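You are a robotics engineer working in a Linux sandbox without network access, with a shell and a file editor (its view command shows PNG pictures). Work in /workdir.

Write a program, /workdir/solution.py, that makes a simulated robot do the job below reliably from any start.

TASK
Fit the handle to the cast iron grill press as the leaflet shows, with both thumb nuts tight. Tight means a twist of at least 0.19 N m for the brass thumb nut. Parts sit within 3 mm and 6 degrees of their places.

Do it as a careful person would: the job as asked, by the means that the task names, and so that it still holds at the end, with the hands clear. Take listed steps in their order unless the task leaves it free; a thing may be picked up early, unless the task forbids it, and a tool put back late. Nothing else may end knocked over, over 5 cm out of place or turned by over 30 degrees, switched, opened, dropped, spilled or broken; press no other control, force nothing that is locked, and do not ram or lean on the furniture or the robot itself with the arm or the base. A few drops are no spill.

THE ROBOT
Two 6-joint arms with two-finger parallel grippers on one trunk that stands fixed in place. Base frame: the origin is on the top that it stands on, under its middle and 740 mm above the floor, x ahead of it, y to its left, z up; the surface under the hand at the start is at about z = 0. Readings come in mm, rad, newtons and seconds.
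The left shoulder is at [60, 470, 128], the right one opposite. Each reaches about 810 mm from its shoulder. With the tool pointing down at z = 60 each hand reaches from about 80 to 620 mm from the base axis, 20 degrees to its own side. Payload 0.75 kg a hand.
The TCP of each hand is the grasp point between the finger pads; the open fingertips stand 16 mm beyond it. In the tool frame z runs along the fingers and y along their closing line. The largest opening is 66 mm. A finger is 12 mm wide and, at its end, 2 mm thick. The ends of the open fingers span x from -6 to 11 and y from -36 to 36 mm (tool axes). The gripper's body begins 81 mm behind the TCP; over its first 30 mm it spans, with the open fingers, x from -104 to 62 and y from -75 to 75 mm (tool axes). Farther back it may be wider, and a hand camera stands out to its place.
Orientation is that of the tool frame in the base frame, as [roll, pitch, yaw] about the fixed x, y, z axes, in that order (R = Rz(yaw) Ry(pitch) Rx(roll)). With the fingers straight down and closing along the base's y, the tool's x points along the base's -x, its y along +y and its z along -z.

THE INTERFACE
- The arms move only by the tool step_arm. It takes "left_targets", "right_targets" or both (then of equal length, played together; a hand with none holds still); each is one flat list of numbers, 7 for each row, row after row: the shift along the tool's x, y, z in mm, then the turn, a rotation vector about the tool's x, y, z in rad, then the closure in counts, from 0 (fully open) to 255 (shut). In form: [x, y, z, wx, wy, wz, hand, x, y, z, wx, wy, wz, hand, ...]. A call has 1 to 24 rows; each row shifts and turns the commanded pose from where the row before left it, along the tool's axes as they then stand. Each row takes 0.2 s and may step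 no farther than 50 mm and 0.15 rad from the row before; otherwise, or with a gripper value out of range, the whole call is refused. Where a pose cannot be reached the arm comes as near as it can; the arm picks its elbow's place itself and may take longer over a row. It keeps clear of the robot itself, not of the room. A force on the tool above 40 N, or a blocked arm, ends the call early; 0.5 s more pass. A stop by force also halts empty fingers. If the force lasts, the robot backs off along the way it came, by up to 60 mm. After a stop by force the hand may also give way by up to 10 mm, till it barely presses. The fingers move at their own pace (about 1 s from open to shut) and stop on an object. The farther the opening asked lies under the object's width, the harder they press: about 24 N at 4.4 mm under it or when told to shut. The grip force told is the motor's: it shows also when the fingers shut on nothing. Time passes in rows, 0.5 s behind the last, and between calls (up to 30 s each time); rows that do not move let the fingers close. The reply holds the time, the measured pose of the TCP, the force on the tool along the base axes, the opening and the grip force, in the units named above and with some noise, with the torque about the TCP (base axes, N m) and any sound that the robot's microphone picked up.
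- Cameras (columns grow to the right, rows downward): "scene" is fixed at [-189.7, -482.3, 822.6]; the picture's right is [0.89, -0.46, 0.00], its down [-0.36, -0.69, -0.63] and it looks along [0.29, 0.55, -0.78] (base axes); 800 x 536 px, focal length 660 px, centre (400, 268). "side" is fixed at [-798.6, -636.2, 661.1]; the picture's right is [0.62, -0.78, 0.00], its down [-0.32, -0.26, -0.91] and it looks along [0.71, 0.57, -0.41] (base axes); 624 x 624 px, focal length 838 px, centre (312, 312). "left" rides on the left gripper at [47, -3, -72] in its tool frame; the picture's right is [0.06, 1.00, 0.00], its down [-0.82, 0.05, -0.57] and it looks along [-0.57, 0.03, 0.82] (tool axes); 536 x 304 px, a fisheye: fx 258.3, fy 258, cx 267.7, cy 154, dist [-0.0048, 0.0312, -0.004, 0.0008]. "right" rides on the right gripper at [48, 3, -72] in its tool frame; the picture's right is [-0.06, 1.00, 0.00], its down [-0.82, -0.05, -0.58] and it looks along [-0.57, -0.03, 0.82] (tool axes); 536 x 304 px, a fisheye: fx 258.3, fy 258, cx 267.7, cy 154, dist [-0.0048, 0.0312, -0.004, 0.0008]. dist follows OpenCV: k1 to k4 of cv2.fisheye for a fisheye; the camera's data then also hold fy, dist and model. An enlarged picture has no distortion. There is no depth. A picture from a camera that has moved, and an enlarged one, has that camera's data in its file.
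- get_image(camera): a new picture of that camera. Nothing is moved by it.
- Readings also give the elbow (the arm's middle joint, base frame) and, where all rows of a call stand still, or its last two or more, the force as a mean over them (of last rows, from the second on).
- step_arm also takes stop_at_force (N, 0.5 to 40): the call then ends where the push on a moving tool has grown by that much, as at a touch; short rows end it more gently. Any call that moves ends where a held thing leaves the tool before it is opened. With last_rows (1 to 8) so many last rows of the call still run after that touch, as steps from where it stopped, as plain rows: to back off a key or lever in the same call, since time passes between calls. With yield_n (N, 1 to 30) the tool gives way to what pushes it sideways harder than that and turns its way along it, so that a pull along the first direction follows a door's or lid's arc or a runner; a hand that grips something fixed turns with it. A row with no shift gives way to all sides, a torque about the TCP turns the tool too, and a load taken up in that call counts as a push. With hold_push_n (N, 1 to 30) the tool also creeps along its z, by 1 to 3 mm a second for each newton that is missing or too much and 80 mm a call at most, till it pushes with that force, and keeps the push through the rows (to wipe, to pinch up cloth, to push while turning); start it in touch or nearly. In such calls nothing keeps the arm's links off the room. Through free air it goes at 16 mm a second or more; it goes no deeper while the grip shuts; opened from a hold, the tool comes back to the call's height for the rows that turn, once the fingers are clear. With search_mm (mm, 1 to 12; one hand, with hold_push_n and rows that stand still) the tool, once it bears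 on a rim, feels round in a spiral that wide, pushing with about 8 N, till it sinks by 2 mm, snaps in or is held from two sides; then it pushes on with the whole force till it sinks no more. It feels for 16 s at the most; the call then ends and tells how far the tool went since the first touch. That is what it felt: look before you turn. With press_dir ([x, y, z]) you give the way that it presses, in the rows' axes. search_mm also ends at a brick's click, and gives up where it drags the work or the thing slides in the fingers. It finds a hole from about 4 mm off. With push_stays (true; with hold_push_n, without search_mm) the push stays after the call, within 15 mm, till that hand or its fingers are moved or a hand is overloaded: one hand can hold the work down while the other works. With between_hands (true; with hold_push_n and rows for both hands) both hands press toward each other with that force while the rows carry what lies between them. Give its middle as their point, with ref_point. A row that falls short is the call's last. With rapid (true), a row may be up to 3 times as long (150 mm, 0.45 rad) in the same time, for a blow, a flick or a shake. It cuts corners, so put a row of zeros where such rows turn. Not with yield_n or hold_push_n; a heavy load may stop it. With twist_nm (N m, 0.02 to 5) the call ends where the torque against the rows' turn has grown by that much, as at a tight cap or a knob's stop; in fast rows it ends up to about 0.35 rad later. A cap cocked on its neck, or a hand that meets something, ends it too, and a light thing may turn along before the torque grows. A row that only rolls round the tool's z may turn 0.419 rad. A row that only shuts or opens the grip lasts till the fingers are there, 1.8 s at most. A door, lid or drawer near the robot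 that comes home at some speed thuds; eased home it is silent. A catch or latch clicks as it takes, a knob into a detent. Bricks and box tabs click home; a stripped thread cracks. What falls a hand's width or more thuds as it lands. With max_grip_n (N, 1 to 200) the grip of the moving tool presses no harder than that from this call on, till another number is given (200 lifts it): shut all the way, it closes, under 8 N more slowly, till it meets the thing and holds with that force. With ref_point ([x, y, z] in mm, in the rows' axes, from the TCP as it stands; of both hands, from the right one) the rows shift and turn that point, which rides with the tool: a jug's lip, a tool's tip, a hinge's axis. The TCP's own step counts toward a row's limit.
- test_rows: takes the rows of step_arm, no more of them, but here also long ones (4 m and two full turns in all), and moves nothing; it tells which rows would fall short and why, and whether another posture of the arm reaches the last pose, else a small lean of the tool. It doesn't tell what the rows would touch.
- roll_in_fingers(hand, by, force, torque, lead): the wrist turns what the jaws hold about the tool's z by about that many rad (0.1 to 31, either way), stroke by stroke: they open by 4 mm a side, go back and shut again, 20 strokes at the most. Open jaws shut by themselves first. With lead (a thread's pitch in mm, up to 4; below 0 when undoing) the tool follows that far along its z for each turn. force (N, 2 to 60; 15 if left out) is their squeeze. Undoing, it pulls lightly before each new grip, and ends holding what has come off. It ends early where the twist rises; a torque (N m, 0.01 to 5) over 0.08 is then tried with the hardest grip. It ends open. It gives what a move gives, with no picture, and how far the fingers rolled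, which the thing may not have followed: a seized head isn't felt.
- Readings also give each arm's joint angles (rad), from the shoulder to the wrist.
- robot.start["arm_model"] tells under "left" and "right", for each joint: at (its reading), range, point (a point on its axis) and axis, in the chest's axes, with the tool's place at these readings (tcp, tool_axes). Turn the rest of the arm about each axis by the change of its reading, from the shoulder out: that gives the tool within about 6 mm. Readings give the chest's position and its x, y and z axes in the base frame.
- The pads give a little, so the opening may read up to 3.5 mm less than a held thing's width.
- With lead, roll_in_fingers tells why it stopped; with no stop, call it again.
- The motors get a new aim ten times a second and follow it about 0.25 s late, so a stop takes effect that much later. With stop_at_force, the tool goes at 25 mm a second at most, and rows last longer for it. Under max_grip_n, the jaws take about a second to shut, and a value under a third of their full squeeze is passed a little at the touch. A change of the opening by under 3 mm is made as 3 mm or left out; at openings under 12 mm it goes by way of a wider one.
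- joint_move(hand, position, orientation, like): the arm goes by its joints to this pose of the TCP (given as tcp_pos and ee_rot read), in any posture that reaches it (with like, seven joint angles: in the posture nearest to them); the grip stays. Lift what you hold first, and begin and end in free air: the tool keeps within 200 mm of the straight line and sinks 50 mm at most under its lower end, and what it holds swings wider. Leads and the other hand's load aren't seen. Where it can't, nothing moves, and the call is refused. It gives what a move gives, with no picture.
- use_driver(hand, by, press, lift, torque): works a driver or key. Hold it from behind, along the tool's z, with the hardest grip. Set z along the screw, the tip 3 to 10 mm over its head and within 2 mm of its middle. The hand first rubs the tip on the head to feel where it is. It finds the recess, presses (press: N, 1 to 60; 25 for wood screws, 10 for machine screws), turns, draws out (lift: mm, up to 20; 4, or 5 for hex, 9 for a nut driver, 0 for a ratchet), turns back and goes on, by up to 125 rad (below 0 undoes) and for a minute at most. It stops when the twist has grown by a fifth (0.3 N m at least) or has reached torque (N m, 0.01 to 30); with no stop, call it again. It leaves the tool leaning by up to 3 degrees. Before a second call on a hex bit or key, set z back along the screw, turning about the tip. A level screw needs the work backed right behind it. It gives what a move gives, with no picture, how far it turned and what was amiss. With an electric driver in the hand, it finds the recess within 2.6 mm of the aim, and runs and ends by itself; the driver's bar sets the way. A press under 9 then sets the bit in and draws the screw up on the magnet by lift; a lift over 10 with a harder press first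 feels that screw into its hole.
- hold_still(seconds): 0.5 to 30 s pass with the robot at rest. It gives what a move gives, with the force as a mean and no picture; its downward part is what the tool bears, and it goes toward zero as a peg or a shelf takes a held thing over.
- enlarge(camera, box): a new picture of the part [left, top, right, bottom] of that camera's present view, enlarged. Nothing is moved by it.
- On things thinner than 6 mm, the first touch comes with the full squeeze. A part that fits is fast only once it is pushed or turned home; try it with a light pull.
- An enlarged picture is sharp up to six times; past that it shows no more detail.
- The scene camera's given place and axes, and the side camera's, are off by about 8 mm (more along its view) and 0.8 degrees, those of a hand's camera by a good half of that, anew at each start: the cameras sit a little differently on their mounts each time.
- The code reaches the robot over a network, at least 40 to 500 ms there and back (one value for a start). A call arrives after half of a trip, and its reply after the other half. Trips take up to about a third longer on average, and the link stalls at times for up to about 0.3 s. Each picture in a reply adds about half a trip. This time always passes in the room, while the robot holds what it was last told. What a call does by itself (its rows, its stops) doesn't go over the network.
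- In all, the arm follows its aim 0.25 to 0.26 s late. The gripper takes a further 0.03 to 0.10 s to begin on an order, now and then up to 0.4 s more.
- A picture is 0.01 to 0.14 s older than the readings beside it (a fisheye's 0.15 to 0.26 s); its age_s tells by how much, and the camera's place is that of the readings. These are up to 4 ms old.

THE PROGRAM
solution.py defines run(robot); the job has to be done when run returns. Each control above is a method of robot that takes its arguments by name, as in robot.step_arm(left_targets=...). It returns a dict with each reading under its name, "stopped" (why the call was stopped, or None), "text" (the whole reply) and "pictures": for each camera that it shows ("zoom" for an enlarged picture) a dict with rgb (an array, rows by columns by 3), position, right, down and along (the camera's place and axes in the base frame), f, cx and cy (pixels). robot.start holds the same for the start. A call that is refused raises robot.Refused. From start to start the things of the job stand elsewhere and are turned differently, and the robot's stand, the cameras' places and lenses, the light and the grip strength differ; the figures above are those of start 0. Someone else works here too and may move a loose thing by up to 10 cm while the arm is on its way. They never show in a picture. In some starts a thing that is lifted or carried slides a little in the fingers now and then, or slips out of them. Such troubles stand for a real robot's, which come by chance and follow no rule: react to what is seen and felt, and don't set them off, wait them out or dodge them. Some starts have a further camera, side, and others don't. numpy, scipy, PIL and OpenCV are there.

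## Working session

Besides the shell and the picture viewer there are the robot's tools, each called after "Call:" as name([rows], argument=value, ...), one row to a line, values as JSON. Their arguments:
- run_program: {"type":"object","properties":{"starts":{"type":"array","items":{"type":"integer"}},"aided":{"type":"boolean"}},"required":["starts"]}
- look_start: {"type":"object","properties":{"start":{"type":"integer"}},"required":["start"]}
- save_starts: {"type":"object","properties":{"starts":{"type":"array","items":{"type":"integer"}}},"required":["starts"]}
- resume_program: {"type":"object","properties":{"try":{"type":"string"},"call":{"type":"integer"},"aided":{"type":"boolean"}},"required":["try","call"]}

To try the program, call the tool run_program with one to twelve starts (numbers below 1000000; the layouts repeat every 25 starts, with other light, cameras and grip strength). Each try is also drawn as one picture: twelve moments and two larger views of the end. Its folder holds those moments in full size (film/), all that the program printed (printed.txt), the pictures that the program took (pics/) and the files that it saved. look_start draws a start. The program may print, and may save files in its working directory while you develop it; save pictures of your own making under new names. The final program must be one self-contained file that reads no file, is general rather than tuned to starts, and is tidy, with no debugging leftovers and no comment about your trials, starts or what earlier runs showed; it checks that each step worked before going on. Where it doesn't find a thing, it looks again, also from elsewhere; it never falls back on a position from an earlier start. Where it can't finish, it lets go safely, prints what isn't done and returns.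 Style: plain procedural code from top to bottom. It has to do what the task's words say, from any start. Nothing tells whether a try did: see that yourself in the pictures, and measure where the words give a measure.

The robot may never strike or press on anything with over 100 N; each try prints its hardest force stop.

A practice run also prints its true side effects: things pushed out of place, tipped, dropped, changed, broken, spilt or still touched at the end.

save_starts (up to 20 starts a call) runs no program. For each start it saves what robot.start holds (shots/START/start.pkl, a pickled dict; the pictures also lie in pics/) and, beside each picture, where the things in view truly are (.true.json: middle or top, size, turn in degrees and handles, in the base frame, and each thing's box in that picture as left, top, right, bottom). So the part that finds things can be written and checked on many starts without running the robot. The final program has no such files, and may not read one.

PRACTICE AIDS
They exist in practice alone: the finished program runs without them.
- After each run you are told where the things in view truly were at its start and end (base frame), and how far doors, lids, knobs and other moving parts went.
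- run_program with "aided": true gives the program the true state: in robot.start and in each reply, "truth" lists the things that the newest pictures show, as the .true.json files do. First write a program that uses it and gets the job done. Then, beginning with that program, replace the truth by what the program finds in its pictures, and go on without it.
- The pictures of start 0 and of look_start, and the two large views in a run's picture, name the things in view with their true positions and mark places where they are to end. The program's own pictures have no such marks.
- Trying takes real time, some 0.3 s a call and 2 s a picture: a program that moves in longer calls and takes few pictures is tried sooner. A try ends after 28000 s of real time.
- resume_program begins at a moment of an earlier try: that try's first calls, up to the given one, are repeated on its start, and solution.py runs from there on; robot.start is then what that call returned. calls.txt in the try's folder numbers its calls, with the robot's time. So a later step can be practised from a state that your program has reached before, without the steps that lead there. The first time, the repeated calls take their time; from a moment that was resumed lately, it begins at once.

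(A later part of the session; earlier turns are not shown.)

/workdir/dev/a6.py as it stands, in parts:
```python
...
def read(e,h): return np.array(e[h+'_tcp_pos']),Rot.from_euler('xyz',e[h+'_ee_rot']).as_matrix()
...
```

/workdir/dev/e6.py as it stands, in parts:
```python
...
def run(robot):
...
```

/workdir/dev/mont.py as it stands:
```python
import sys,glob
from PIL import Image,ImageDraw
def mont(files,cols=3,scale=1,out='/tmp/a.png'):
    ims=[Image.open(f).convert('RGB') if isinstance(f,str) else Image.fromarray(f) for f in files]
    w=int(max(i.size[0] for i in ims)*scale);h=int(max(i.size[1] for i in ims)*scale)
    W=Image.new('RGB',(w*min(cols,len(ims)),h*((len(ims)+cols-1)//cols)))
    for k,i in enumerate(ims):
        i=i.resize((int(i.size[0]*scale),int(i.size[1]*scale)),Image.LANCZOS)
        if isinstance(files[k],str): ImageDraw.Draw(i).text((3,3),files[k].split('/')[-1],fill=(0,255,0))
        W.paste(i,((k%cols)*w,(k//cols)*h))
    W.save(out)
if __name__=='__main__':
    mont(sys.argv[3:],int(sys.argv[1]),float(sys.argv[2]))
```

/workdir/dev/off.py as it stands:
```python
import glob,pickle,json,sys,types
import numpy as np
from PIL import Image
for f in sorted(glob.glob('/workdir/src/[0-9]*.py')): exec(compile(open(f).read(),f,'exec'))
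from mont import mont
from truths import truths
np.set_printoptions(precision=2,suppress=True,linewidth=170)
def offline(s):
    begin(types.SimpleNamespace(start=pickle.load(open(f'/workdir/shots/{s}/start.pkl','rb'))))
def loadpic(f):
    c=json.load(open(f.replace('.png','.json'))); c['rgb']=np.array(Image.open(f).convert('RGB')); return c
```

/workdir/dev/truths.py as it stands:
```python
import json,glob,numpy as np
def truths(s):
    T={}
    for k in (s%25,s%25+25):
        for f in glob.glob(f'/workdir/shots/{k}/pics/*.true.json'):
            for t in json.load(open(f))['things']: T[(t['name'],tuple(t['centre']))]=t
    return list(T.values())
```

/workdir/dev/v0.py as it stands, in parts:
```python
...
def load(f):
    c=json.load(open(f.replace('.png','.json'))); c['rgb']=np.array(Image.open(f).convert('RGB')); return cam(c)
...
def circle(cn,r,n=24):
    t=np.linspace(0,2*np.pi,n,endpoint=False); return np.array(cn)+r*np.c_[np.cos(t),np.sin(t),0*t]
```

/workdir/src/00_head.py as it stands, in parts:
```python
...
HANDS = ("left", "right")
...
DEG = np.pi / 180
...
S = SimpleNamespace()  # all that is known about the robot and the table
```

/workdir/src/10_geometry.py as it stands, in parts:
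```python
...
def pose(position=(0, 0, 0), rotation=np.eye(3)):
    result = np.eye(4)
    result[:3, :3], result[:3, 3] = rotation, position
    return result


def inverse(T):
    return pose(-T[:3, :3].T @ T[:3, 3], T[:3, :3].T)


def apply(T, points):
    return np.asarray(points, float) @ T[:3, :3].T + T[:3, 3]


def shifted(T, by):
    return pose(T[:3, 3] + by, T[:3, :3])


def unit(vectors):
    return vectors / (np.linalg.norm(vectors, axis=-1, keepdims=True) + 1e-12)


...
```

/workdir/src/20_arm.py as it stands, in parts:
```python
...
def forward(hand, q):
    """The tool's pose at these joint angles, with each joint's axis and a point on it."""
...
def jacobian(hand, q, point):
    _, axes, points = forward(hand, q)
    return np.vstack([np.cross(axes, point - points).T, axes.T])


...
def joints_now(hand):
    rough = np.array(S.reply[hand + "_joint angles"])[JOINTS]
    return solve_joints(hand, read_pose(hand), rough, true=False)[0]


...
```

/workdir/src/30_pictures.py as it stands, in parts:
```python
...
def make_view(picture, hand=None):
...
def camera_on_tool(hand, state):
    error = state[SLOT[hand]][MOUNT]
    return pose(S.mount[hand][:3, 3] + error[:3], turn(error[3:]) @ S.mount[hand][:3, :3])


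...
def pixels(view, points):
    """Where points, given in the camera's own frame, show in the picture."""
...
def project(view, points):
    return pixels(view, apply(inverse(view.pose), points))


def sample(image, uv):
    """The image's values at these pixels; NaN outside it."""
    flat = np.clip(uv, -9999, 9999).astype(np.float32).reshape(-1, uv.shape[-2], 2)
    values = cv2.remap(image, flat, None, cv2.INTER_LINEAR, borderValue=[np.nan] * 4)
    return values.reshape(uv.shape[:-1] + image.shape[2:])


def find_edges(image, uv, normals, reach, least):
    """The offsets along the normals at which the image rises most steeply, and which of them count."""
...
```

View /tmp/a.png

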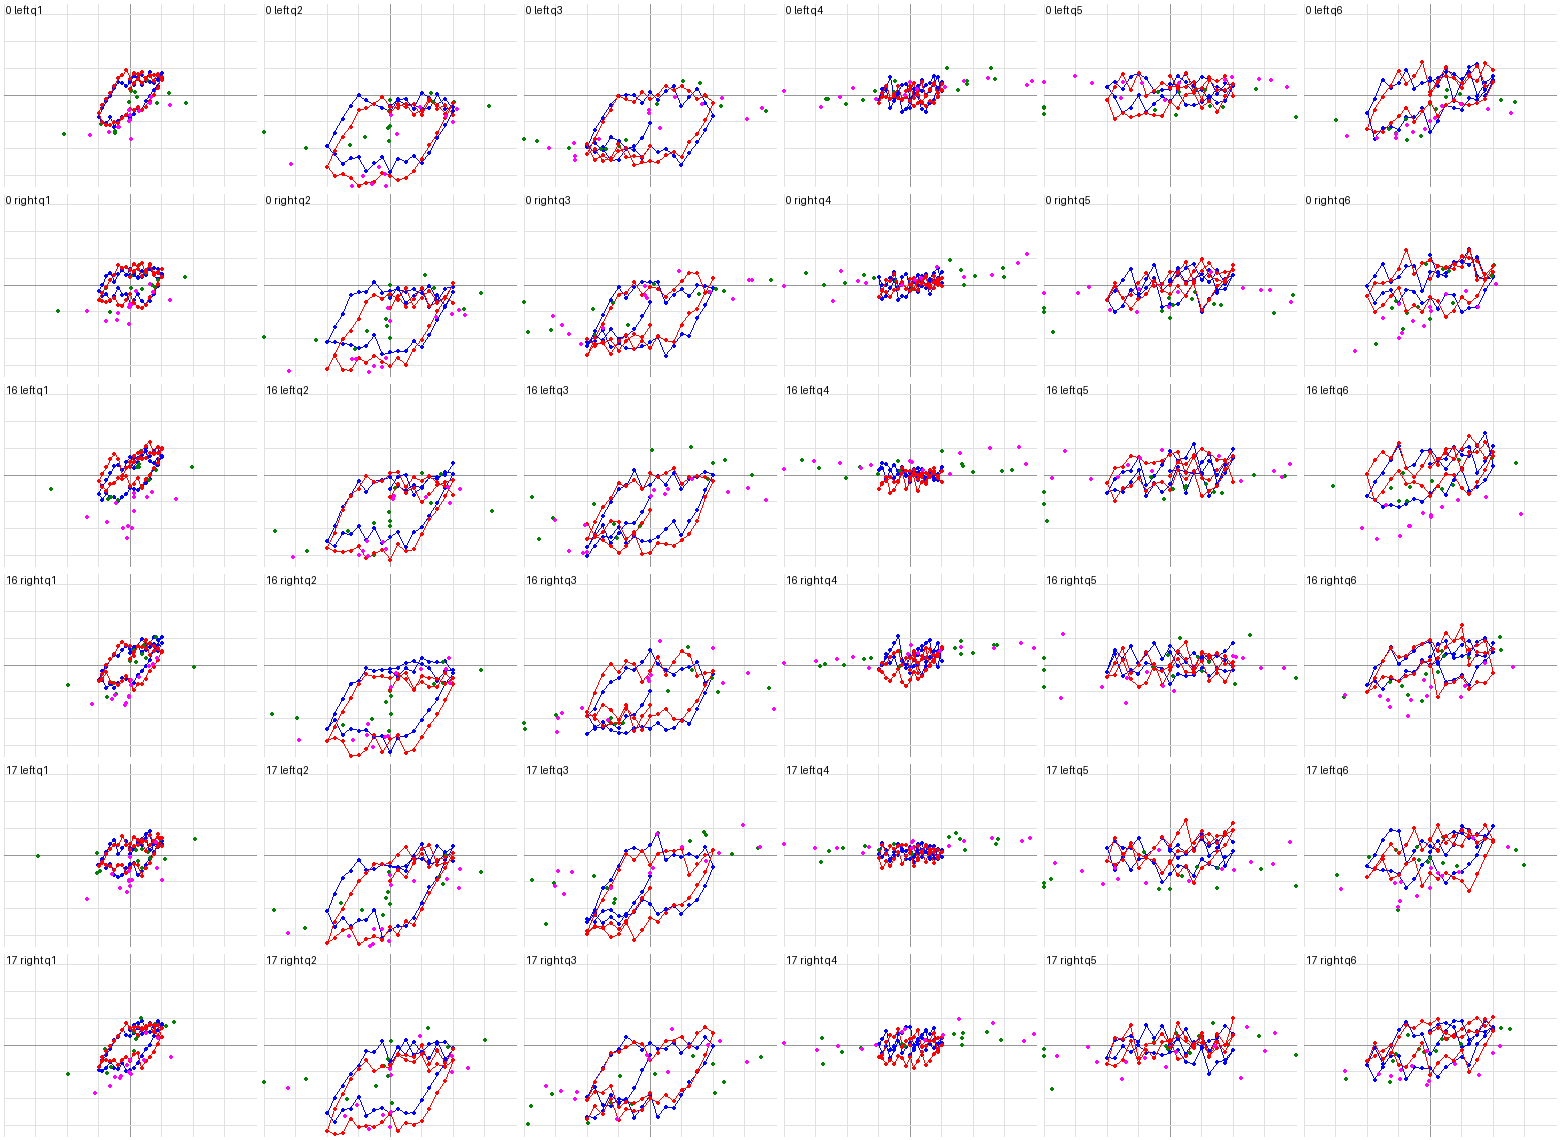

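```bash
cd /workdir && cat > dev/b3.py <<'E'
from off import *
X=[];C=[];A={}
for s in (0,16,17):
  L=pickle.load(open(f'/workdir/runs/012_start{s}/log.pkl','rb')); offline(s)
  for h in HANDS:
    R=[]
    for e in L['log']:
        if e.get('tag')!='ramp': continue
        S.reply=e['r']; R.append((e['qc'][h][-1],joints_now(h)))
    R=np.array(R).reshape(2,-1,2,6); a=[]
    for p in (0,1):
        for sl in (slice(15,25),slice(31,41)):
            d=R[p,sl,0]-R[p,sl,1]; d-=d.mean(0); X.append(d); a.append(d)
            J=jacobian(h,R[p,0,1],forward(h,R[p,0,1])[0][:3,3]); C.append(d@J.T)
    A[s,h]=np.vstack(a)
print('lag1',[round(np.mean([np.mean(d[1:,j]*d[:-1,j]) for d in X])/np.mean([np.mean(d[:,j]**2) for d in X]),2) for j in range(6)])
print('lag2',[round(np.mean([np.mean(d[2:,j]*d[:-2,j]) for d in X])/np.mean([np.mean(d[:,j]**2) for d in X]),2) for j in range(6)])
X=np.vstack(X);C=np.vstack(C)
print(X.std(0)/DEG); print(np.corrcoef(X.T)); print(C.std(0)*[1,1,1,57,57,57]); print(np.corrcoef(C.T))
print('between starts',[round(np.corrcoef(A[0,'left'][:,j],A[17,'left'][:,j])[0,1],2) for j in range(6)])
E
python3 dev/b3.py; python3 - <<'E'
import pickle
L=pickle.load(open('/workdir/runs/012_start17/log.pkl','rb'))
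for i in (2,3,12,13): print(L['log'][i]['r']['text'][:900]); print()
E
```

```text
lag1 [np.float64(0.17), np.float64(-0.02), np.float64(0.08), np.float64(-0.13), np.float64(-0.12), np.float64(0.07)]
lag2 [np.float64(-0.12), np.float64(-0.07), np.float64(-0.13), np.float64(-0.18), np.float64(-0.13), np.float64(-0.18)]
[0.08 0.12 0.13 0.1  0.15 0.16]
[[ 1.    0.02 -0.01 -0.44  0.09  0.51]
 [ 0.02  1.   -0.85  0.1   0.64  0.08]
 [-0.01 -0.85  1.   -0.08 -0.82 -0.01]
 [-0.44  0.1  -0.08  1.    0.09 -0.3 ]
 [ 0.09  0.64 -0.82  0.09  1.    0.15]
 [ 0.51  0.08 -0.01 -0.3   0.15  1.  ]]
[0.45 0.39 0.37 0.12 0.11 0.14]
[[ 1.   -0.07  0.05 -0.12 -0.3   0.01]
 [-0.07  1.   -0.01 -0.03  0.03  0.1 ]
 [ 0.05 -0.01  1.   -0.01 -0.15 -0.03]
 [-0.12 -0.03 -0.01  1.    0.06  0.19]
 [-0.3   0.03 -0.15  0.06  1.    0.07]
 [ 0.01  0.1  -0.03  0.19  0.07  1.  ]]
between starts [np.float64(-0.02), np.float64(0.06), np.float64(0.05), np.float64(-0.02), np.float64(0.05), np.float64(-0.17)]
time_s: 9.2
left_tcp_pos: [190.0, 170.8, 108.8]
left_ee_rot: [3.138, 0.0, 3.14]
left_force: [0.1, -1.2, 3.3]
left_torque: [0.04, 0.06, -0.06]
left_finger_gap: 66.0
left_grasp_force: 0.0
left_joint angles: [1.161, -0.024, 0.0, 2.009, 0.0, 1.159, 1.159]
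left_elbow: [81.2, 422.0, 428.9]
right_tcp_pos: [256.3, -419.7, 250.5]
right_ee_rot: [3.126, 0.011, -3.14]
right_force: [-0.2, 1.0, 1.3]
right_torque: [-0.06, -0.03, -0.05]
right_finger_gap: 66.0
right_grasp_force: 0.1
right_joint angles: [0.239, -0.524, 0.0, 1.984, 0.012, 1.667, 0.237]
right_elbow: [-35.0, -492.8, 417.9]
chest position: [0.0, 0.1, 128.0]
chest axes: [[1.0, 0.0, 0.0], [0.0, 1.0, 0.0], [0.0, 0.0, 1.0]]

time_s: 12.1
left_tcp_pos: [190.0, 171.1, 108.3]
left_ee_rot: [3.136, 0.0, 3.14]
left_force: [0.9, -1.2, 1.8]
left_mean force: [0.65, -0.42, 2.53]
left_torque: [0.08, 0.03, -0.04]
left_finger_gap: 66.0
left_grasp_force: 0.1
left_joint angles: [1.161, -0.024, 0.0, 2.011, -0.002, 1.159, 1.159]
left_elbow: [81.2, 422.0, 428.9]
right_tcp_pos: [256.2, -419.8, 250.4]
right_ee_rot: [3.126, 0.009, -3.14]
right_force: [-1.1, 1.3, -0.5]
right_mean force: [-0.83, 0.67, 0.21]
right_torque: [-0.01, -0.06, -0.02]
right_finger_gap: 66.0
right_grasp_force: 0.1
right_joint angles: [0.237, -0.522, 0.0, 1.986, 0.012, 1.667, 0.237]
right_elbow: [-35.0, -492.8, 417.9]
chest position: [0.0, 0.1, 128.0]
chest axes: [[1.0, 0.0, 0.0], [0.0, 1.0, 0.0], [0.0, 0.0, 1.0]]

time_s: 25.7
left_tcp_pos: [187.0, 173.6, 104.0]
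left_ee_rot: [3.115, -0.016, -3.131]
left_force: [-1.8, 4.1, -0.5]
left_torque: [-0.04, -0.08, 0.02]
left_finger_gap: 66.0
left_grasp_force: 0.0
left_joint angles: [1.162, -0.012, 0.0, 2.014, 0.007, 1.171, 1.169]
left_elbow: [81.9, 419.0, 429.1]
right_tcp_pos: [186.9, -173.3, 104.8]
right_ee_rot: [-3.116, -0.014, 3.136]
right_force: [-1.3, -4.5, -0.7]
right_torque: [0.06, -0.05, 0.06]
right_finger_gap: 66.0
right_grasp_force: 0.1
right_joint angles: [1.164, -0.012, 0.0, 2.011, 0.003, 1.173, 1.168]
right_elbow: [82.0, -418.9, 428.9]
left joints allow a turn about the tool's z of: [4.189, -1.745]
right joints allow a turn about the tool's z of: [1.745, -4.189]
chest position: [0.0, 0.1, 128.0]
chest axes: [[1.0, 0.0, 0.0], [0.0, 1.0, 0.0], [0.0, 0.0, 1.0]]

time_s: 26.8
left_tcp_pos: [186.7, 173.3, 104.2]
left_ee_rot: [3.115, -0.017, -3.133]
left_force: [-1.8, 6.1, -0.6]
left_torque: [-0.04, -0.08, -0.04]
left_finger_gap: 66.0
left_grasp_force: 0.1
left_joint angles: [1.164, -0.012, 0.0, 2.012, 0.007, 1.171, 1.169]
left_elbow: [81.9, 419.0, 429.1]
right_tcp_pos: [186.3, -172.8, 103.6]
right_ee_rot: [-3.108, -0.018, 3.126]
right_force: [-1.9, -5.5, -1.6]
right_torque: [0.05, -0.11, 0.09]
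right_finger_gap: 66.0
right_grasp_force: 0.0
right_joint angles: [1.166, -0.005, 0.0, 2.007, 0.005, 1.178, 1.18]
right_elbow: [83.1, -417.1, 427.9]
left joints allow a turn about the tool's z of: [4.189, -1.745]
right joints allow a turn about the tool's z of: [1.745, -4.189]
chest position: [0.0, 0.1, 128.0]
chest axes: [[1.0, 0.0, 0.0], [0.0, 1.0, 0.0], [0.0, 0.0, 1.0]]
```

```bash
cd /workdir && python3 dev/mont.py 4 0.5 $(for s in 1 4 8 10 14 19 21 27 30 33 36 39; do echo shots/$s/pics/000_scene.png; done) && cp /tmp/a.png /tmp/a1.png; cd runs/011_start16/pics; python3 ../../../dev/mont.py 3 1 $(ls 0[0-3]*_left.png | head -9)
```

```text
(no output)
```

View /tmp/a1.png

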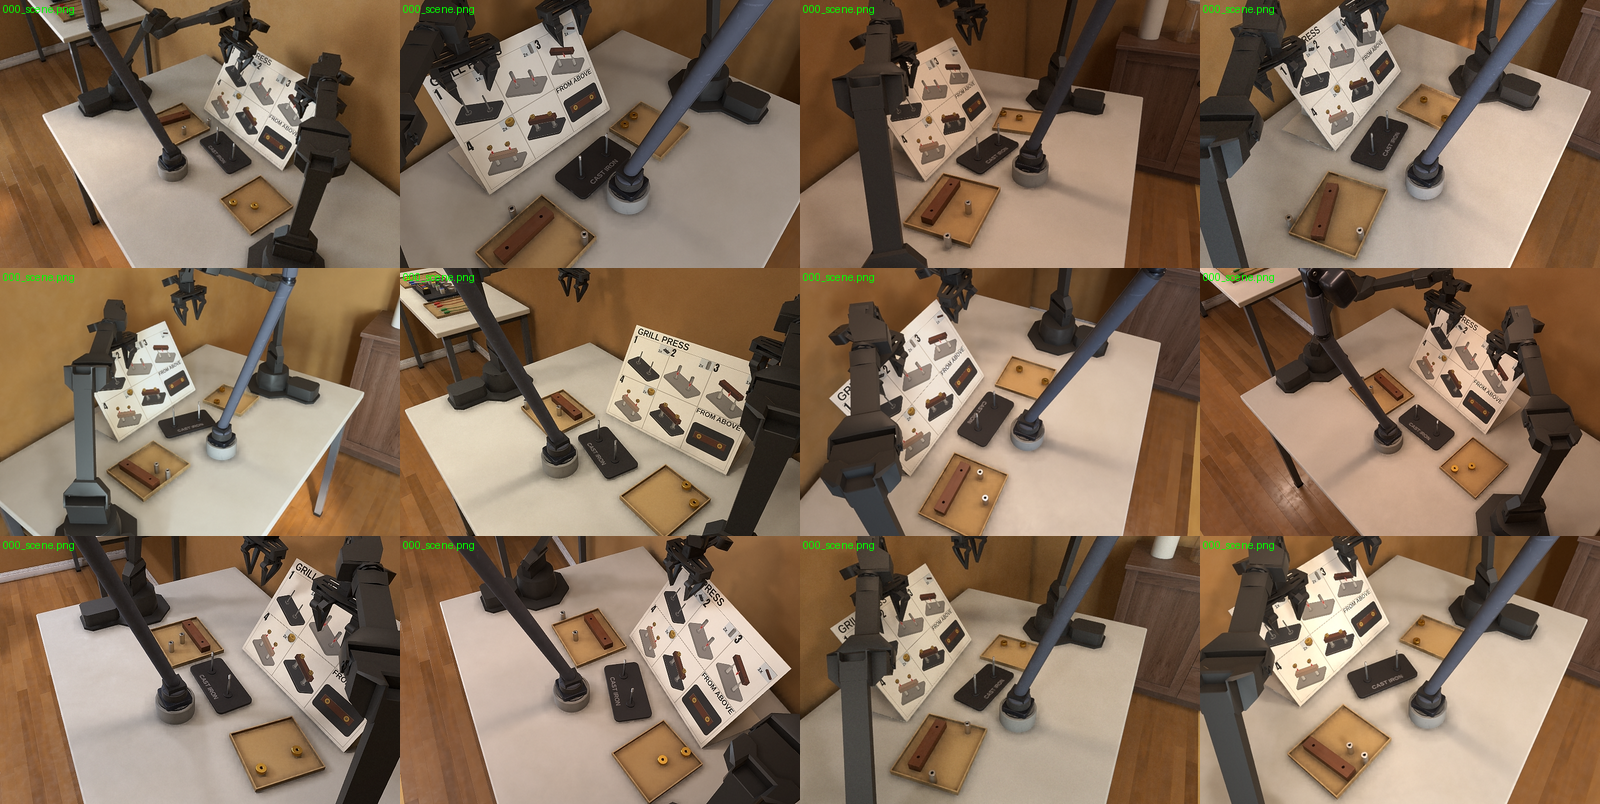

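View /tmp/a.png

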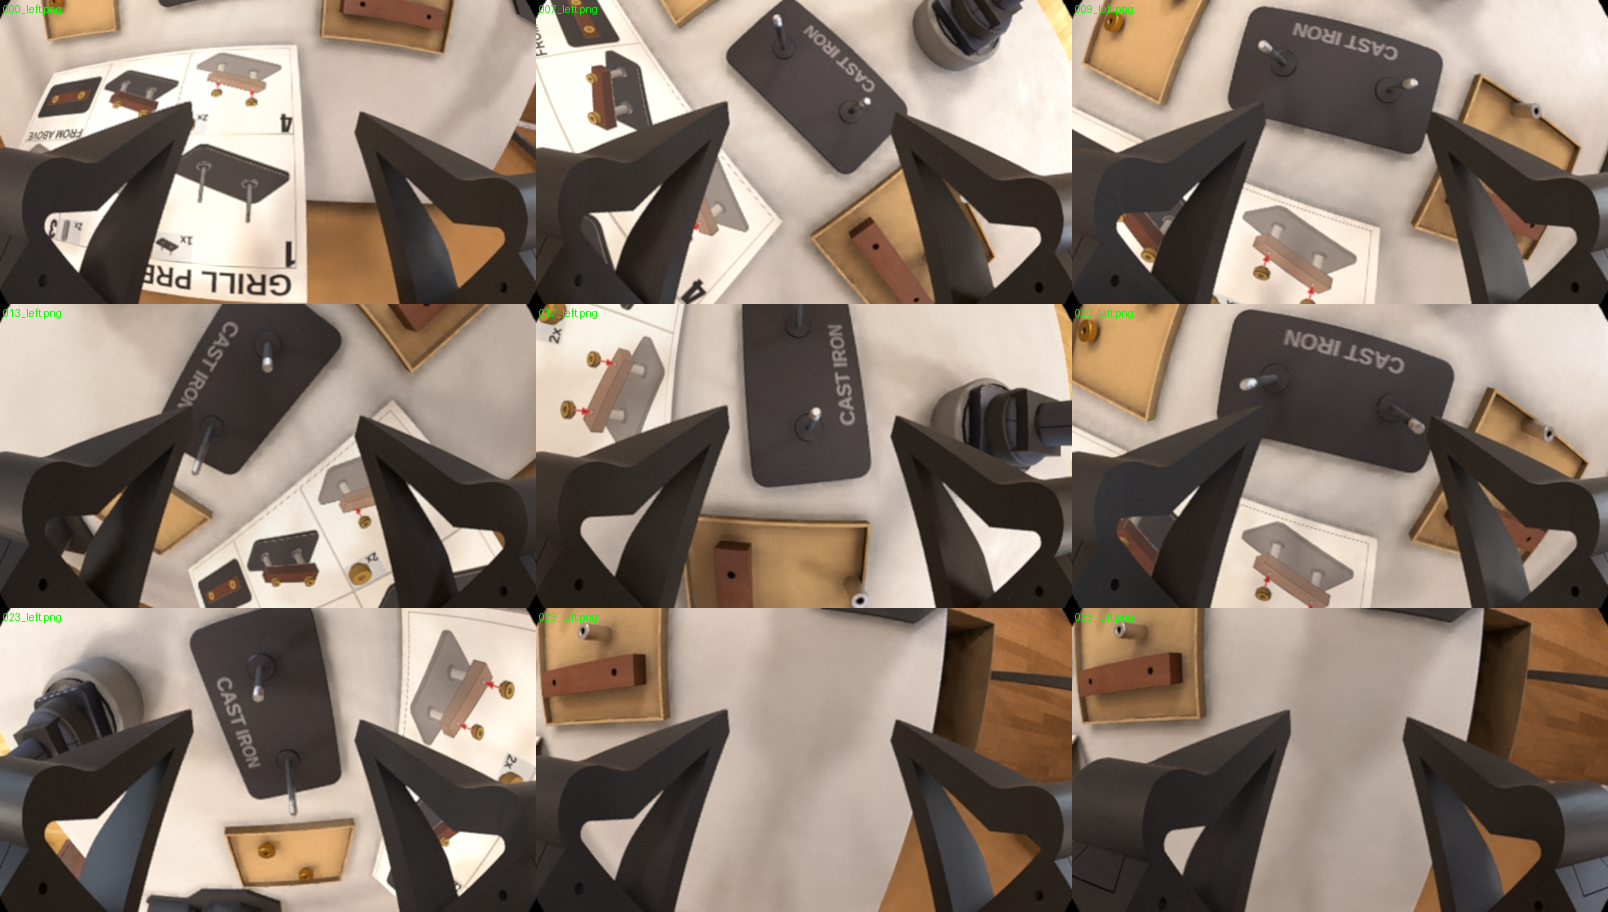

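```bash
cd /workdir && cat > dev/b4.py <<'E'
from off import *
from scipy.optimize import least_squares
data=[]
for s in (16,17):
    L=pickle.load(open(f'/workdir/runs/011_start{s}/log.pkl','rb')); offline(s); S.state=L['state']
    ents=[e for e in L['log'] if e['name']=='enlarge']; files=sorted(glob.glob(f'/workdir/runs/011_start{s}/pics/*zoom.png'))
    for e,f in zip(ents,files):
        if e['args']['box']!=[148,40,388,280]: continue
        h=e['args']['camera']; S.reply=e['last']; v=make_view(loadpic(f),h)
        g=v.rgb.mean(2); m=ndimage.gaussian_filter(g,.8)
        lab,n=ndimage.label(m<85); pts=[]
        for side in (-1,1):
            l=lab[400,3 if side<0 else -4] or lab[230,3 if side<0 else -4]
            c=max(cv2.findContours((lab==l).astype(np.uint8),cv2.RETR_EXTERNAL,cv2.CHAIN_APPROX_NONE)[0],key=len)[:,0].astype(float)
            c=c[(c[:,0]>4)&(c[:,0]<531)&(c[:,1]<330)&(side*(c[:,0]-268)>0)]
            top=c[np.argmin(c[:,1]+.2*side*c[:,0])]; c=c[(np.abs(c[:,0]-top[0])<70)&(c[:,1]>top[1]-3)]
            gx,gy=ndimage.sobel(m,1),ndimage.sobel(m,0); nn=unit(np.c_[sample(gx,c[None])[0],sample(gy,c[None])[0]])
            o,ok,_=find_edges(v.log.mean(2),c,nn,2,.3); pts.append((c+nn*o[:,None])[ok])
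        data.append((s,h,v,pts,camera_on_tool(h,S.state),S.mount[h]))
keys=sorted({(d[0],d[1]) for d in data})
def poly(p,g,side):
    x1,z1,x2,z2,t,ux,uy,lx=p
    return np.array([[x1+ux*.3,side*(g/2+t+uy*.3),z1-30],[x1,side*(g/2+t),z1],[x1,side*g/2,z1],[x2,side*g/2,z2],[x2+lx*.5,side*g/2,z2-50]])
def res(x,full=False):
    r=[]
    p=np.r_[6,16,x[:6]]
    for s,h,v,pts,M,M0 in data:
        k=keys.index((s,h)); C=inverse(shifted(M,x[6+3*k:9+3*k]))
        for side,c in zip((-1,1),pts):
            uv=pixels(v,apply(C,poly(p,v.gap,side))); a,b=uv[:-1],uv[1:]
            t=np.clip(((c[:,None]-a)*(b-a)).sum(2)/((b-a)**2).sum(1),0,1)
            r.append(np.linalg.norm(c[:,None]-a-t[...,None]*(b-a),axis=2).min(1))
    return np.concatenate(r+[[.3*(x[1]-16)],[.01*(x[3]-30)]])
x=np.r_[-6,16,1.5,30,40,-20,np.zeros(12)]
for fs in (10,3,.5): x=least_squares(res,x,loss='cauchy',f_scale=fs).x
print('geom x2,z2,t,ux,uy,lx',x[:6],'median res',np.median(res(x)),np.mean(res(x)<1))
for k,key in enumerate(keys):
    d=[d for d in data if d[:2]==key][0]; print(key,'ekf',d[4][:3,3]-d[5][:3,3],'finger-ekf',x[6+3*k:9+3*k],'total',d[4][:3,3]-d[5][:3,3]+x[6+3*k:9+3*k], 'nominal',d[5][:3,3])
ims=[]
for s,h,v,pts,M,M0 in data[::2]:
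    k=keys.index((s,h)); C=inverse(shifted(M,x[6+3*k:9+3*k])); im=v.rgb.astype(np.uint8).copy()
    for side in(-1,1): cv2.polylines(im,[(pixels(v,apply(C,poly(np.r_[6,16,x[:6]],v.gap,side)))*16).astype(np.int32)],False,(0,255,0),1,cv2.LINE_AA,4)
    ims.append(im)
mont(ims,4,.75)
E
timeout 500 python3 dev/b4.py
```

```text
geom x2,z2,t,ux,uy,lx [ -27.54   16.98  -64.01 -258.01  824.71  -14.64] median res 1.5741568222472466 0.42643748721096786
(16, 'left') ekf [ 0.19 -3.06 -0.42] finger-ekf [-25.71  -0.32  -0.7 ] total [-25.52  -3.38  -1.11] nominal [ 47.59  -2.67 -71.53]
(16, 'right') ekf [-1.6  -1.66  0.26] finger-ekf [-26.02  -0.06  -1.28] total [-27.62  -1.72  -1.03] nominal [ 47.9    2.68 -71.17]
(17, 'left') ekf [-2.76 -1.93  0.32] finger-ekf [-25.73  -0.22  -0.98] total [-28.48  -2.15  -0.66] nominal [ 47.24  -2.58 -71.46]
(17, 'right') ekf [ 2.23 -0.26 -6.05] finger-ekf [-25.5   -1.07  -1.87] total [-23.27  -1.33  -7.92] nominal [ 47.47   3.42 -70.8 ]
```

View /tmp/a.png

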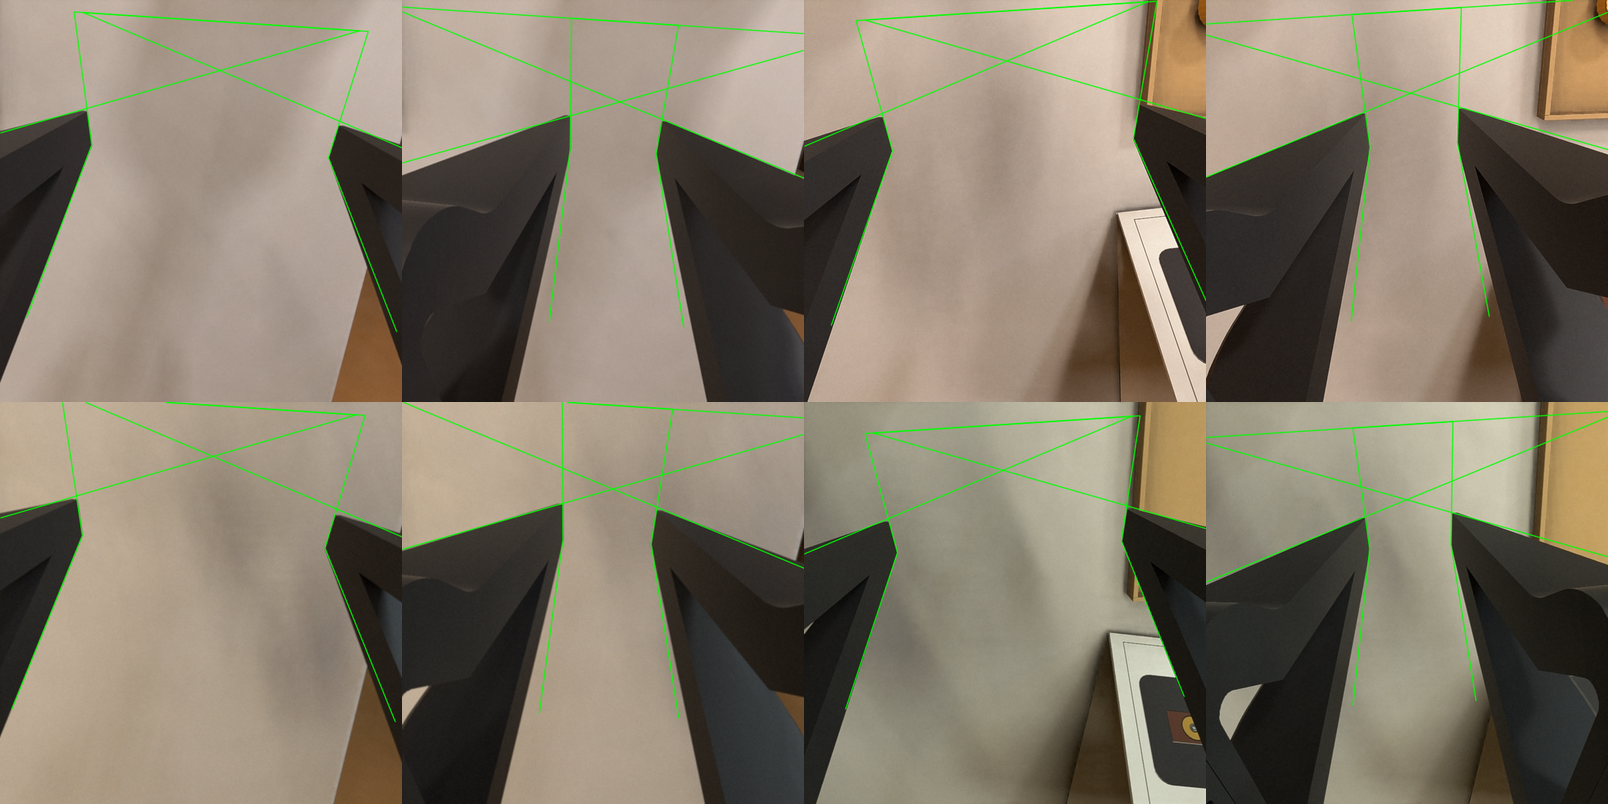

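```bash
cd /workdir && python3 - <<'E'
s=open('dev/b4.py').read()
s=s.replace("x1,z1,x2,z2,t,ux,uy,lx=p","x1,z1,x2,z2,t,ux,uy,lx,ly,y0=p")
s=s.replace("return np.array([[x1+ux*.3,side*(g/2+t+uy*.3),z1-30],[x1,side*(g/2+t),z1],[x1,side*g/2,z1],[x2,side*g/2,z2],[x2+lx*.5,side*g/2,z2-50]])",
 "g=g+2*y0\n    return np.array([[ux,side*(g/2+uy),-24],[x1,side*(g/2+t),z1],[x1,side*g/2,z1],[x2,side*g/2,z2],[lx,side*(g/2+ly),-44]])")
s=s.replace("p=np.r_[6,16,x[:6]]","p=x[:10]").replace("x[6+3*k:9+3*k]","x[10+3*k:13+3*k]").replace("np.r_[6,16,x[:6]]","x[:10]")
s=s.replace("[[.3*(x[1]-16)],[.01*(x[3]-30)]]","[10*x[10:].reshape(4,3).mean(0)]")
s=s.replace("x=np.r_[-6,16,1.5,30,40,-20,np.zeros(12)]","x=np.r_[6,16,-6,16,1.5,15,25,-15,1,0,np.zeros(12)]")
s=s.replace("least_squares(res,x,loss='cauchy',f_scale=fs)","least_squares(res,x,loss='soft_l1',f_scale=fs,max_nfev=40,bounds=(np.r_[0,10,-12,10,.5,0,5,-40,-5,-2,[-4]*12],np.r_[12,22,0,22,3,50,60,10,12,2,[4]*12]))")
s=s.replace("'geom x2,z2,t,ux,uy,lx',x[:6]","'geom x1,z1,x2,z2,t,ux,uy,lx,ly,y0',x[:10]")
open('dev/b4.py','w').write(s)
E
timeout 500 python3 dev/b4.py
```

```text
geom x1,z1,x2,z2,t,ux,uy,lx,ly,y0 [ 12.    22.    -1.98  20.44   0.5    0.    35.5  -26.9    6.9   -0.  ] median res 1.4147351438724665 0.42046035805626597
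(16, 'left') ekf [ 0.19 -3.06 -0.42] finger-ekf [ 0.26 -0.36  4.  ] total [ 0.45 -3.42  3.58] nominal [ 47.59  -2.67 -71.53]
(16, 'right') ekf [-1.6  -1.66  0.26] finger-ekf [-0.66  0.04  2.41] total [-2.26 -1.62  2.67] nominal [ 47.9    2.68 -71.17]
(17, 'left') ekf [-2.76 -1.93  0.32] finger-ekf [ 0.14 -0.22  4.  ] total [-2.62 -2.15  4.32] nominal [ 47.24  -2.58 -71.46]
(17, 'right') ekf [ 2.23 -0.26 -6.05] finger-ekf [-4.  -2.2 -4. ] total [ -1.77  -2.45 -10.05] nominal [ 47.47   3.42 -70.8 ]
```

View /tmp/a.png

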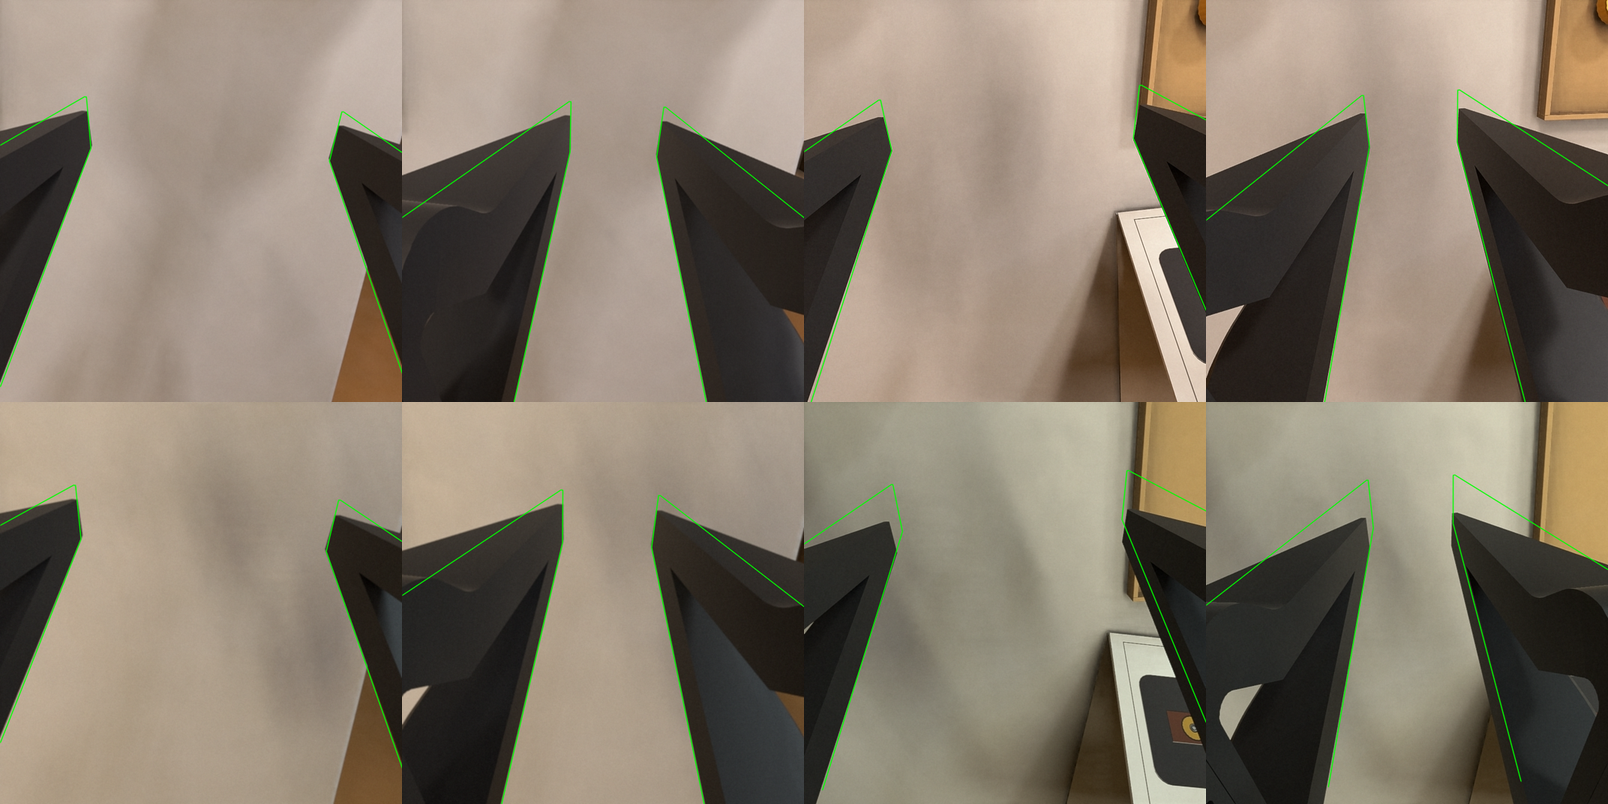

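```bash
cd /workdir && cat > dev/b5.py <<'E'
from off import *
from scipy.optimize import least_squares
def line(P):
    for _ in range(4):
        c=P.mean(0); n=np.linalg.svd(P-c)[2][1]; d=np.abs((P-c)@n); P=P[d<max(.3,2.5*np.median(d))]
    return np.r_[n,-n@c]
ims=[]
for s in (16,17):
  L=pickle.load(open(f'/workdir/runs/011_start{s}/log.pkl','rb')); offline(s); S.state=L['state']
  ents=[e for e in L['log'] if e['name']=='enlarge']; files=sorted(glob.glob(f'/workdir/runs/011_start{s}/pics/*zoom.png'))
  for hh in HANDS:
    obs={}; planes={}
    M=camera_on_tool(hh,S.state)
    for e,f in zip(ents,files):
        if e['args']['box']!=[148,40,388,280] or e['args']['camera']!=hh: continue
        S.reply=e['last']; v=make_view(loadpic(f),hh); g=ndimage.gaussian_filter(v.rgb.max(2),.7); im=v.rgb.astype(np.uint8).copy()
        def cross(p): 
            k=np.argmax(p<(p[0]+60)/2); 
            if k<4 or k>len(p)-5: return np.nan
            m=(p[k-4]+p[k+3])/2; k=k-3+np.argmax(p[k-3:]<m); return k-1+(p[k-1]-m)/(p[k-1]-p[k])
        for side in(-1,1):
            uv=pixels(v,apply(inverse(M),[[6,side*v.gap/2,16],[-6,side*v.gap/2,16]])); a,b=uv.round().astype(int)
            def rowsc(ys,x0): return np.array([[x0(y)-side*14+side*cross(g[y,x0(y)-side*14::side][:60]),y] for y in ys])
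            tip=rowsc(range(a[1]+12,b[1]-12),lambda y:a[0]); low=rowsc(range(b[1]+15,b[1]+90),lambda y:b[0])
            up=np.array([[x,a[1]-25+cross(g[a[1]-25:a[1]+60,x])] for x in range(a[0]+side*14,a[0]+side*50,side)])
            try: l=[line(P[np.isfinite(P).all(1)]) for P in (up,tip,low)]
            except Exception: continue
            for name,(i,j) in dict(A=(0,1),B=(1,2)).items():
                p=np.cross(l[i],l[j]); p=p[:2]/p[2]; obs.setdefault(name,[]).append((v,side,p)); cv2.circle(im,tuple(p.round().astype(int).tolist()),3,(0,255,0))
            for name,i in dict(up=0,low=2).items(): planes.setdefault(name,[]).append((v,side,l[i]))
        ims.append(im)
    out={}
    for name,O in obs.items():
        f=lambda x:np.concatenate([pixels(v,apply(inverse(M),[x[0],x[3]+side*(v.gap/2+x[1]),x[2]]))-p for v,side,p in O])
        r=least_squares(f,[0,0,16,0],loss='cauchy',f_scale=.7); print(s,hh,name,'x,y0,z,ymid',r.x,'res',np.median(np.abs(r.fun)).round(2)); out[name]=r.x
    for name,O in planes.items():
        f=lambda x:np.array([l@np.r_[pixels(v,apply(inverse(M),[x[0],out['A'][3]+side*(v.gap/2+x[1]),-4])),1] for v,side,l in O])
        r=least_squares(f,[0,5],loss='cauchy',f_scale=.7); print('      ',name,'at z=-4: x,y',r.x,'res',np.median(np.abs(r.fun)).round(2))
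mont(ims[::2],4,.75)
E
timeout 500 python3 dev/b5.py
```

```text
16 left A x,y0,z,ymid [ 8.5  -0.07 17.86  0.32] res 0.26
16 left B x,y0,z,ymid [-1.8  -0.1  17.06  0.36] res 0.14
       up at z=-4: x,y [12.31 11.37] res 0.17
       low at z=-4: x,y [-9.39  2.04] res 0.13
16 right A x,y0,z,ymid [ 7.87 -0.1  21.24  0.43] res 0.66
16 right B x,y0,z,ymid [-1.54 -0.08 16.14  0.01] res 0.42
       up at z=-4: x,y [13.75  9.35] res 1.28
       low at z=-4: x,y [-9.74  1.62] res 5.62
17 left A x,y0,z,ymid [ 8.11 -0.01 19.58  0.39] res 0.3
17 left B x,y0,z,ymid [-1.69 -0.11 16.82  0.23] res 0.24
       up at z=-4: x,y [11.8  13.35] res 0.94
       low at z=-4: x,y [-10.59   2.43] res 0.72/workdir/dev/b5.py:5: RuntimeWarning: Mean of empty slice.
  c=P.mean(0); n=np.linalg.svd(P-c)[2][1]; d=np.abs((P-c)@n); P=P[d<max(.3,2.5*np.median(d))]
numpy/_core/_methods.py:136: RuntimeWarning: invalid value encountered in divide
  ret = um.true_divide(
numpy/_core/fromnumeric.py:3860: RuntimeWarning: Mean of empty slice.
  return _methods._mean(a, axis=axis, dtype=dtype,
numpy/_core/_methods.py:144: RuntimeWarning: invalid value encountered in scalar divide
  ret = ret.dtype.type(ret / rcount)
/workdir/dev/b5.py:29: RuntimeWarning: invalid value encountered in cast
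  p=np.cross(l[i],l[j]); p=p[:2]/p[2]; obs.setdefault(name,[]).append((v,side,p)); cv2.circle(im,tuple(p.round().astype(int).tolist()),3,(0,255,0))
Traceback (most recent call last):
  File "/workdir/dev/b5.py", line 29, in <module>
    p=np.cross(l[i],l[j]); p=p[:2]/p[2]; obs.setdefault(name,[]).append((v,side,p)); cv2.circle(im,tuple(p.round().astype(int).tolist()),3,(0,255,0))
                                                                                     ~~~~~~~~~~^^^^^^^^^^^^^^^^^^^^^^^^^^^^^^^^^^^^^^^^^^^^^^^^^^^^^^
cv2.error: OpenCV(4.12.0) :-1: error: (-5:Bad argument) in function 'circle'
> Overload resolution failed:
>  - Can't parse 'center'. Sequence item with index 0 has a wrong type
>  - Can't parse 'center'. Sequence item with index 0 has a wrong type
```

```bash
cd /workdir && cat > dev/b6.py <<'E'
from off import *
def views(run):
    L=pickle.load(open(f'/workdir/runs/{run}/log.pkl','rb')); offline(int(run.split('start')[1])); out={}
    ents=[e for e in L['log'] if e['name'] in('enlarge','get_image')]; files=sorted(f for f in glob.glob(f'/workdir/runs/{run}/pics/*.png') if '/000_' not in f)
    S.state=L['state']
    for e,f in zip(ents,files):
        S.reply=e['last']; h=e['args']['camera']; out[int(f.split('/')[-1][:3])]=make_view(loadpic(f),h if h in HANDS else None)
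    return out
def rect(v,c,z,half,res):
    a=np.arange(-half,half,res); X,Y=np.meshgrid(a,a); im=np.nan_to_num(sample(v.rgb,project(v,np.dstack([c[0]+X,c[1]-Y,X*0+z])))).astype(np.uint8); return im
def hit(v,uv,z):
    d=v.pose[:3,:3]@np.r_[(np.array(uv)-v.centre)/v.focal,1]; return v.pose[:3,3]+d*(z-v.pose[2,3])/d[2]
if __name__=='__main__':
  ims=[]
  V=views('011_start17')
  def show(v,uv,z,half,radii):
    c=hit(v,uv,z); res=half/260; im=rect(v,c,z,half,res)
    for r in radii:
        for a in range(0,360,30): cv2.ellipse(im,(260*16,260*16),(int(r/res*16),)*2,0,a,a+8,(0,255,0),1,cv2.LINE_AA,4)
    ims.append(im); print(c,v.pose[2,3])
  show(V[108],(313,443),40,11,(3,4,7,8)); show(V[72],(260,373),40,11,(3,4,7,8)); show(V[245],(278,437),19,15,(3,4,11,12))
  show(V[158],(280,158),26,26,(3,4,15,24))
  V=views('011_start16'); show(V[261],(274,417),19,15,(3,4,11,12)); show(V[243],(290,282),19,15,(3,4,11,12))
  mont(ims,3,1)
E
python3 dev/b6.py; python3 - <<'E'
import sys; sys.path.insert(0,'/workdir/dev')
from truths import truths
for t in truths(17): print({k:v for k,v in t.items() if k!='box'})
E
```

```text
[186.03 108.5   40.  ] 143.15192446913937
[186.28 102.65  40.  ] 130.57402759599285
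[ 306.1  -217.92   19.  ] 125.67026524265387
[306.62 124.16  26.  ] 183.42572198437057
[ 156.46 -229.76   19.  ] 118.17146949253822
[ 156.76 -229.4    19.  ] 161.52119940449109
{'name': 'grill press plate', 'centre': [263.0, -32.0, 44.0], 'size': [190.0, 104.0, 87.0], 'yaw': 91.0, 'tilt': 0, 'foot_top_z': [0.0, 87.0]}
{'name': 'wooden press handle', 'centre': [302.0, 168.0, 15.0], 'size': [144.0, 30.0, 22.0], 'yaw': -92.0, 'tilt': 0, 'foot_top_z': [4.0, 26.0]}
{'name': 'steel standoff', 'centre': [185.0, 103.0, 22.0], 'size': [16.0, 15.0, 36.0], 'yaw': -46.0, 'tilt': 0, 'foot_top_z': [4.0, 40.0]}
{'name': 'steel standoff', 'centre': [206.0, 229.0, 22.0], 'size': [16.0, 15.0, 36.0], 'yaw': 56.0, 'tilt': 0, 'foot_top_z': [4.0, 40.0]}
{'name': 'brass thumb nut', 'centre': [302.0, -219.0, 12.0], 'size': [24.0, 23.0, 15.0], 'yaw': -136.0, 'tilt': 0, 'foot_top_z': [4.0, 19.0]}
{'name': 'brass thumb nut', 'centre': [250.0, -249.0, 12.0], 'size': [24.0, 23.0, 15.0], 'yaw': -100.0, 'tilt': 0, 'foot_top_z': [4.0, 19.0]}
{'name': 'grill press leaflet', 'centre': [479.0, -163.0, 133.0], 'size': [420.0, 193.0, 265.0], 'yaw': -100.0, 'tilt': 0, 'foot_top_z': [0.0, 265.0]}
{'name': 'press handle tray', 'centre': [238.0, 186.0, 7.0], 'size': [190.0, 170.0, 14.0], 'yaw': -90.0, 'tilt': 0, 'foot_top_z': [0.0, 14.0]}
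{'name': 'press nut tray', 'centre': [235.0, -265.0, 7.0], 'size': [150.0, 170.0, 14.0], 'yaw': -90.0, 'tilt': 0, 'foot_top_z': [0.0, 14.0]}
```

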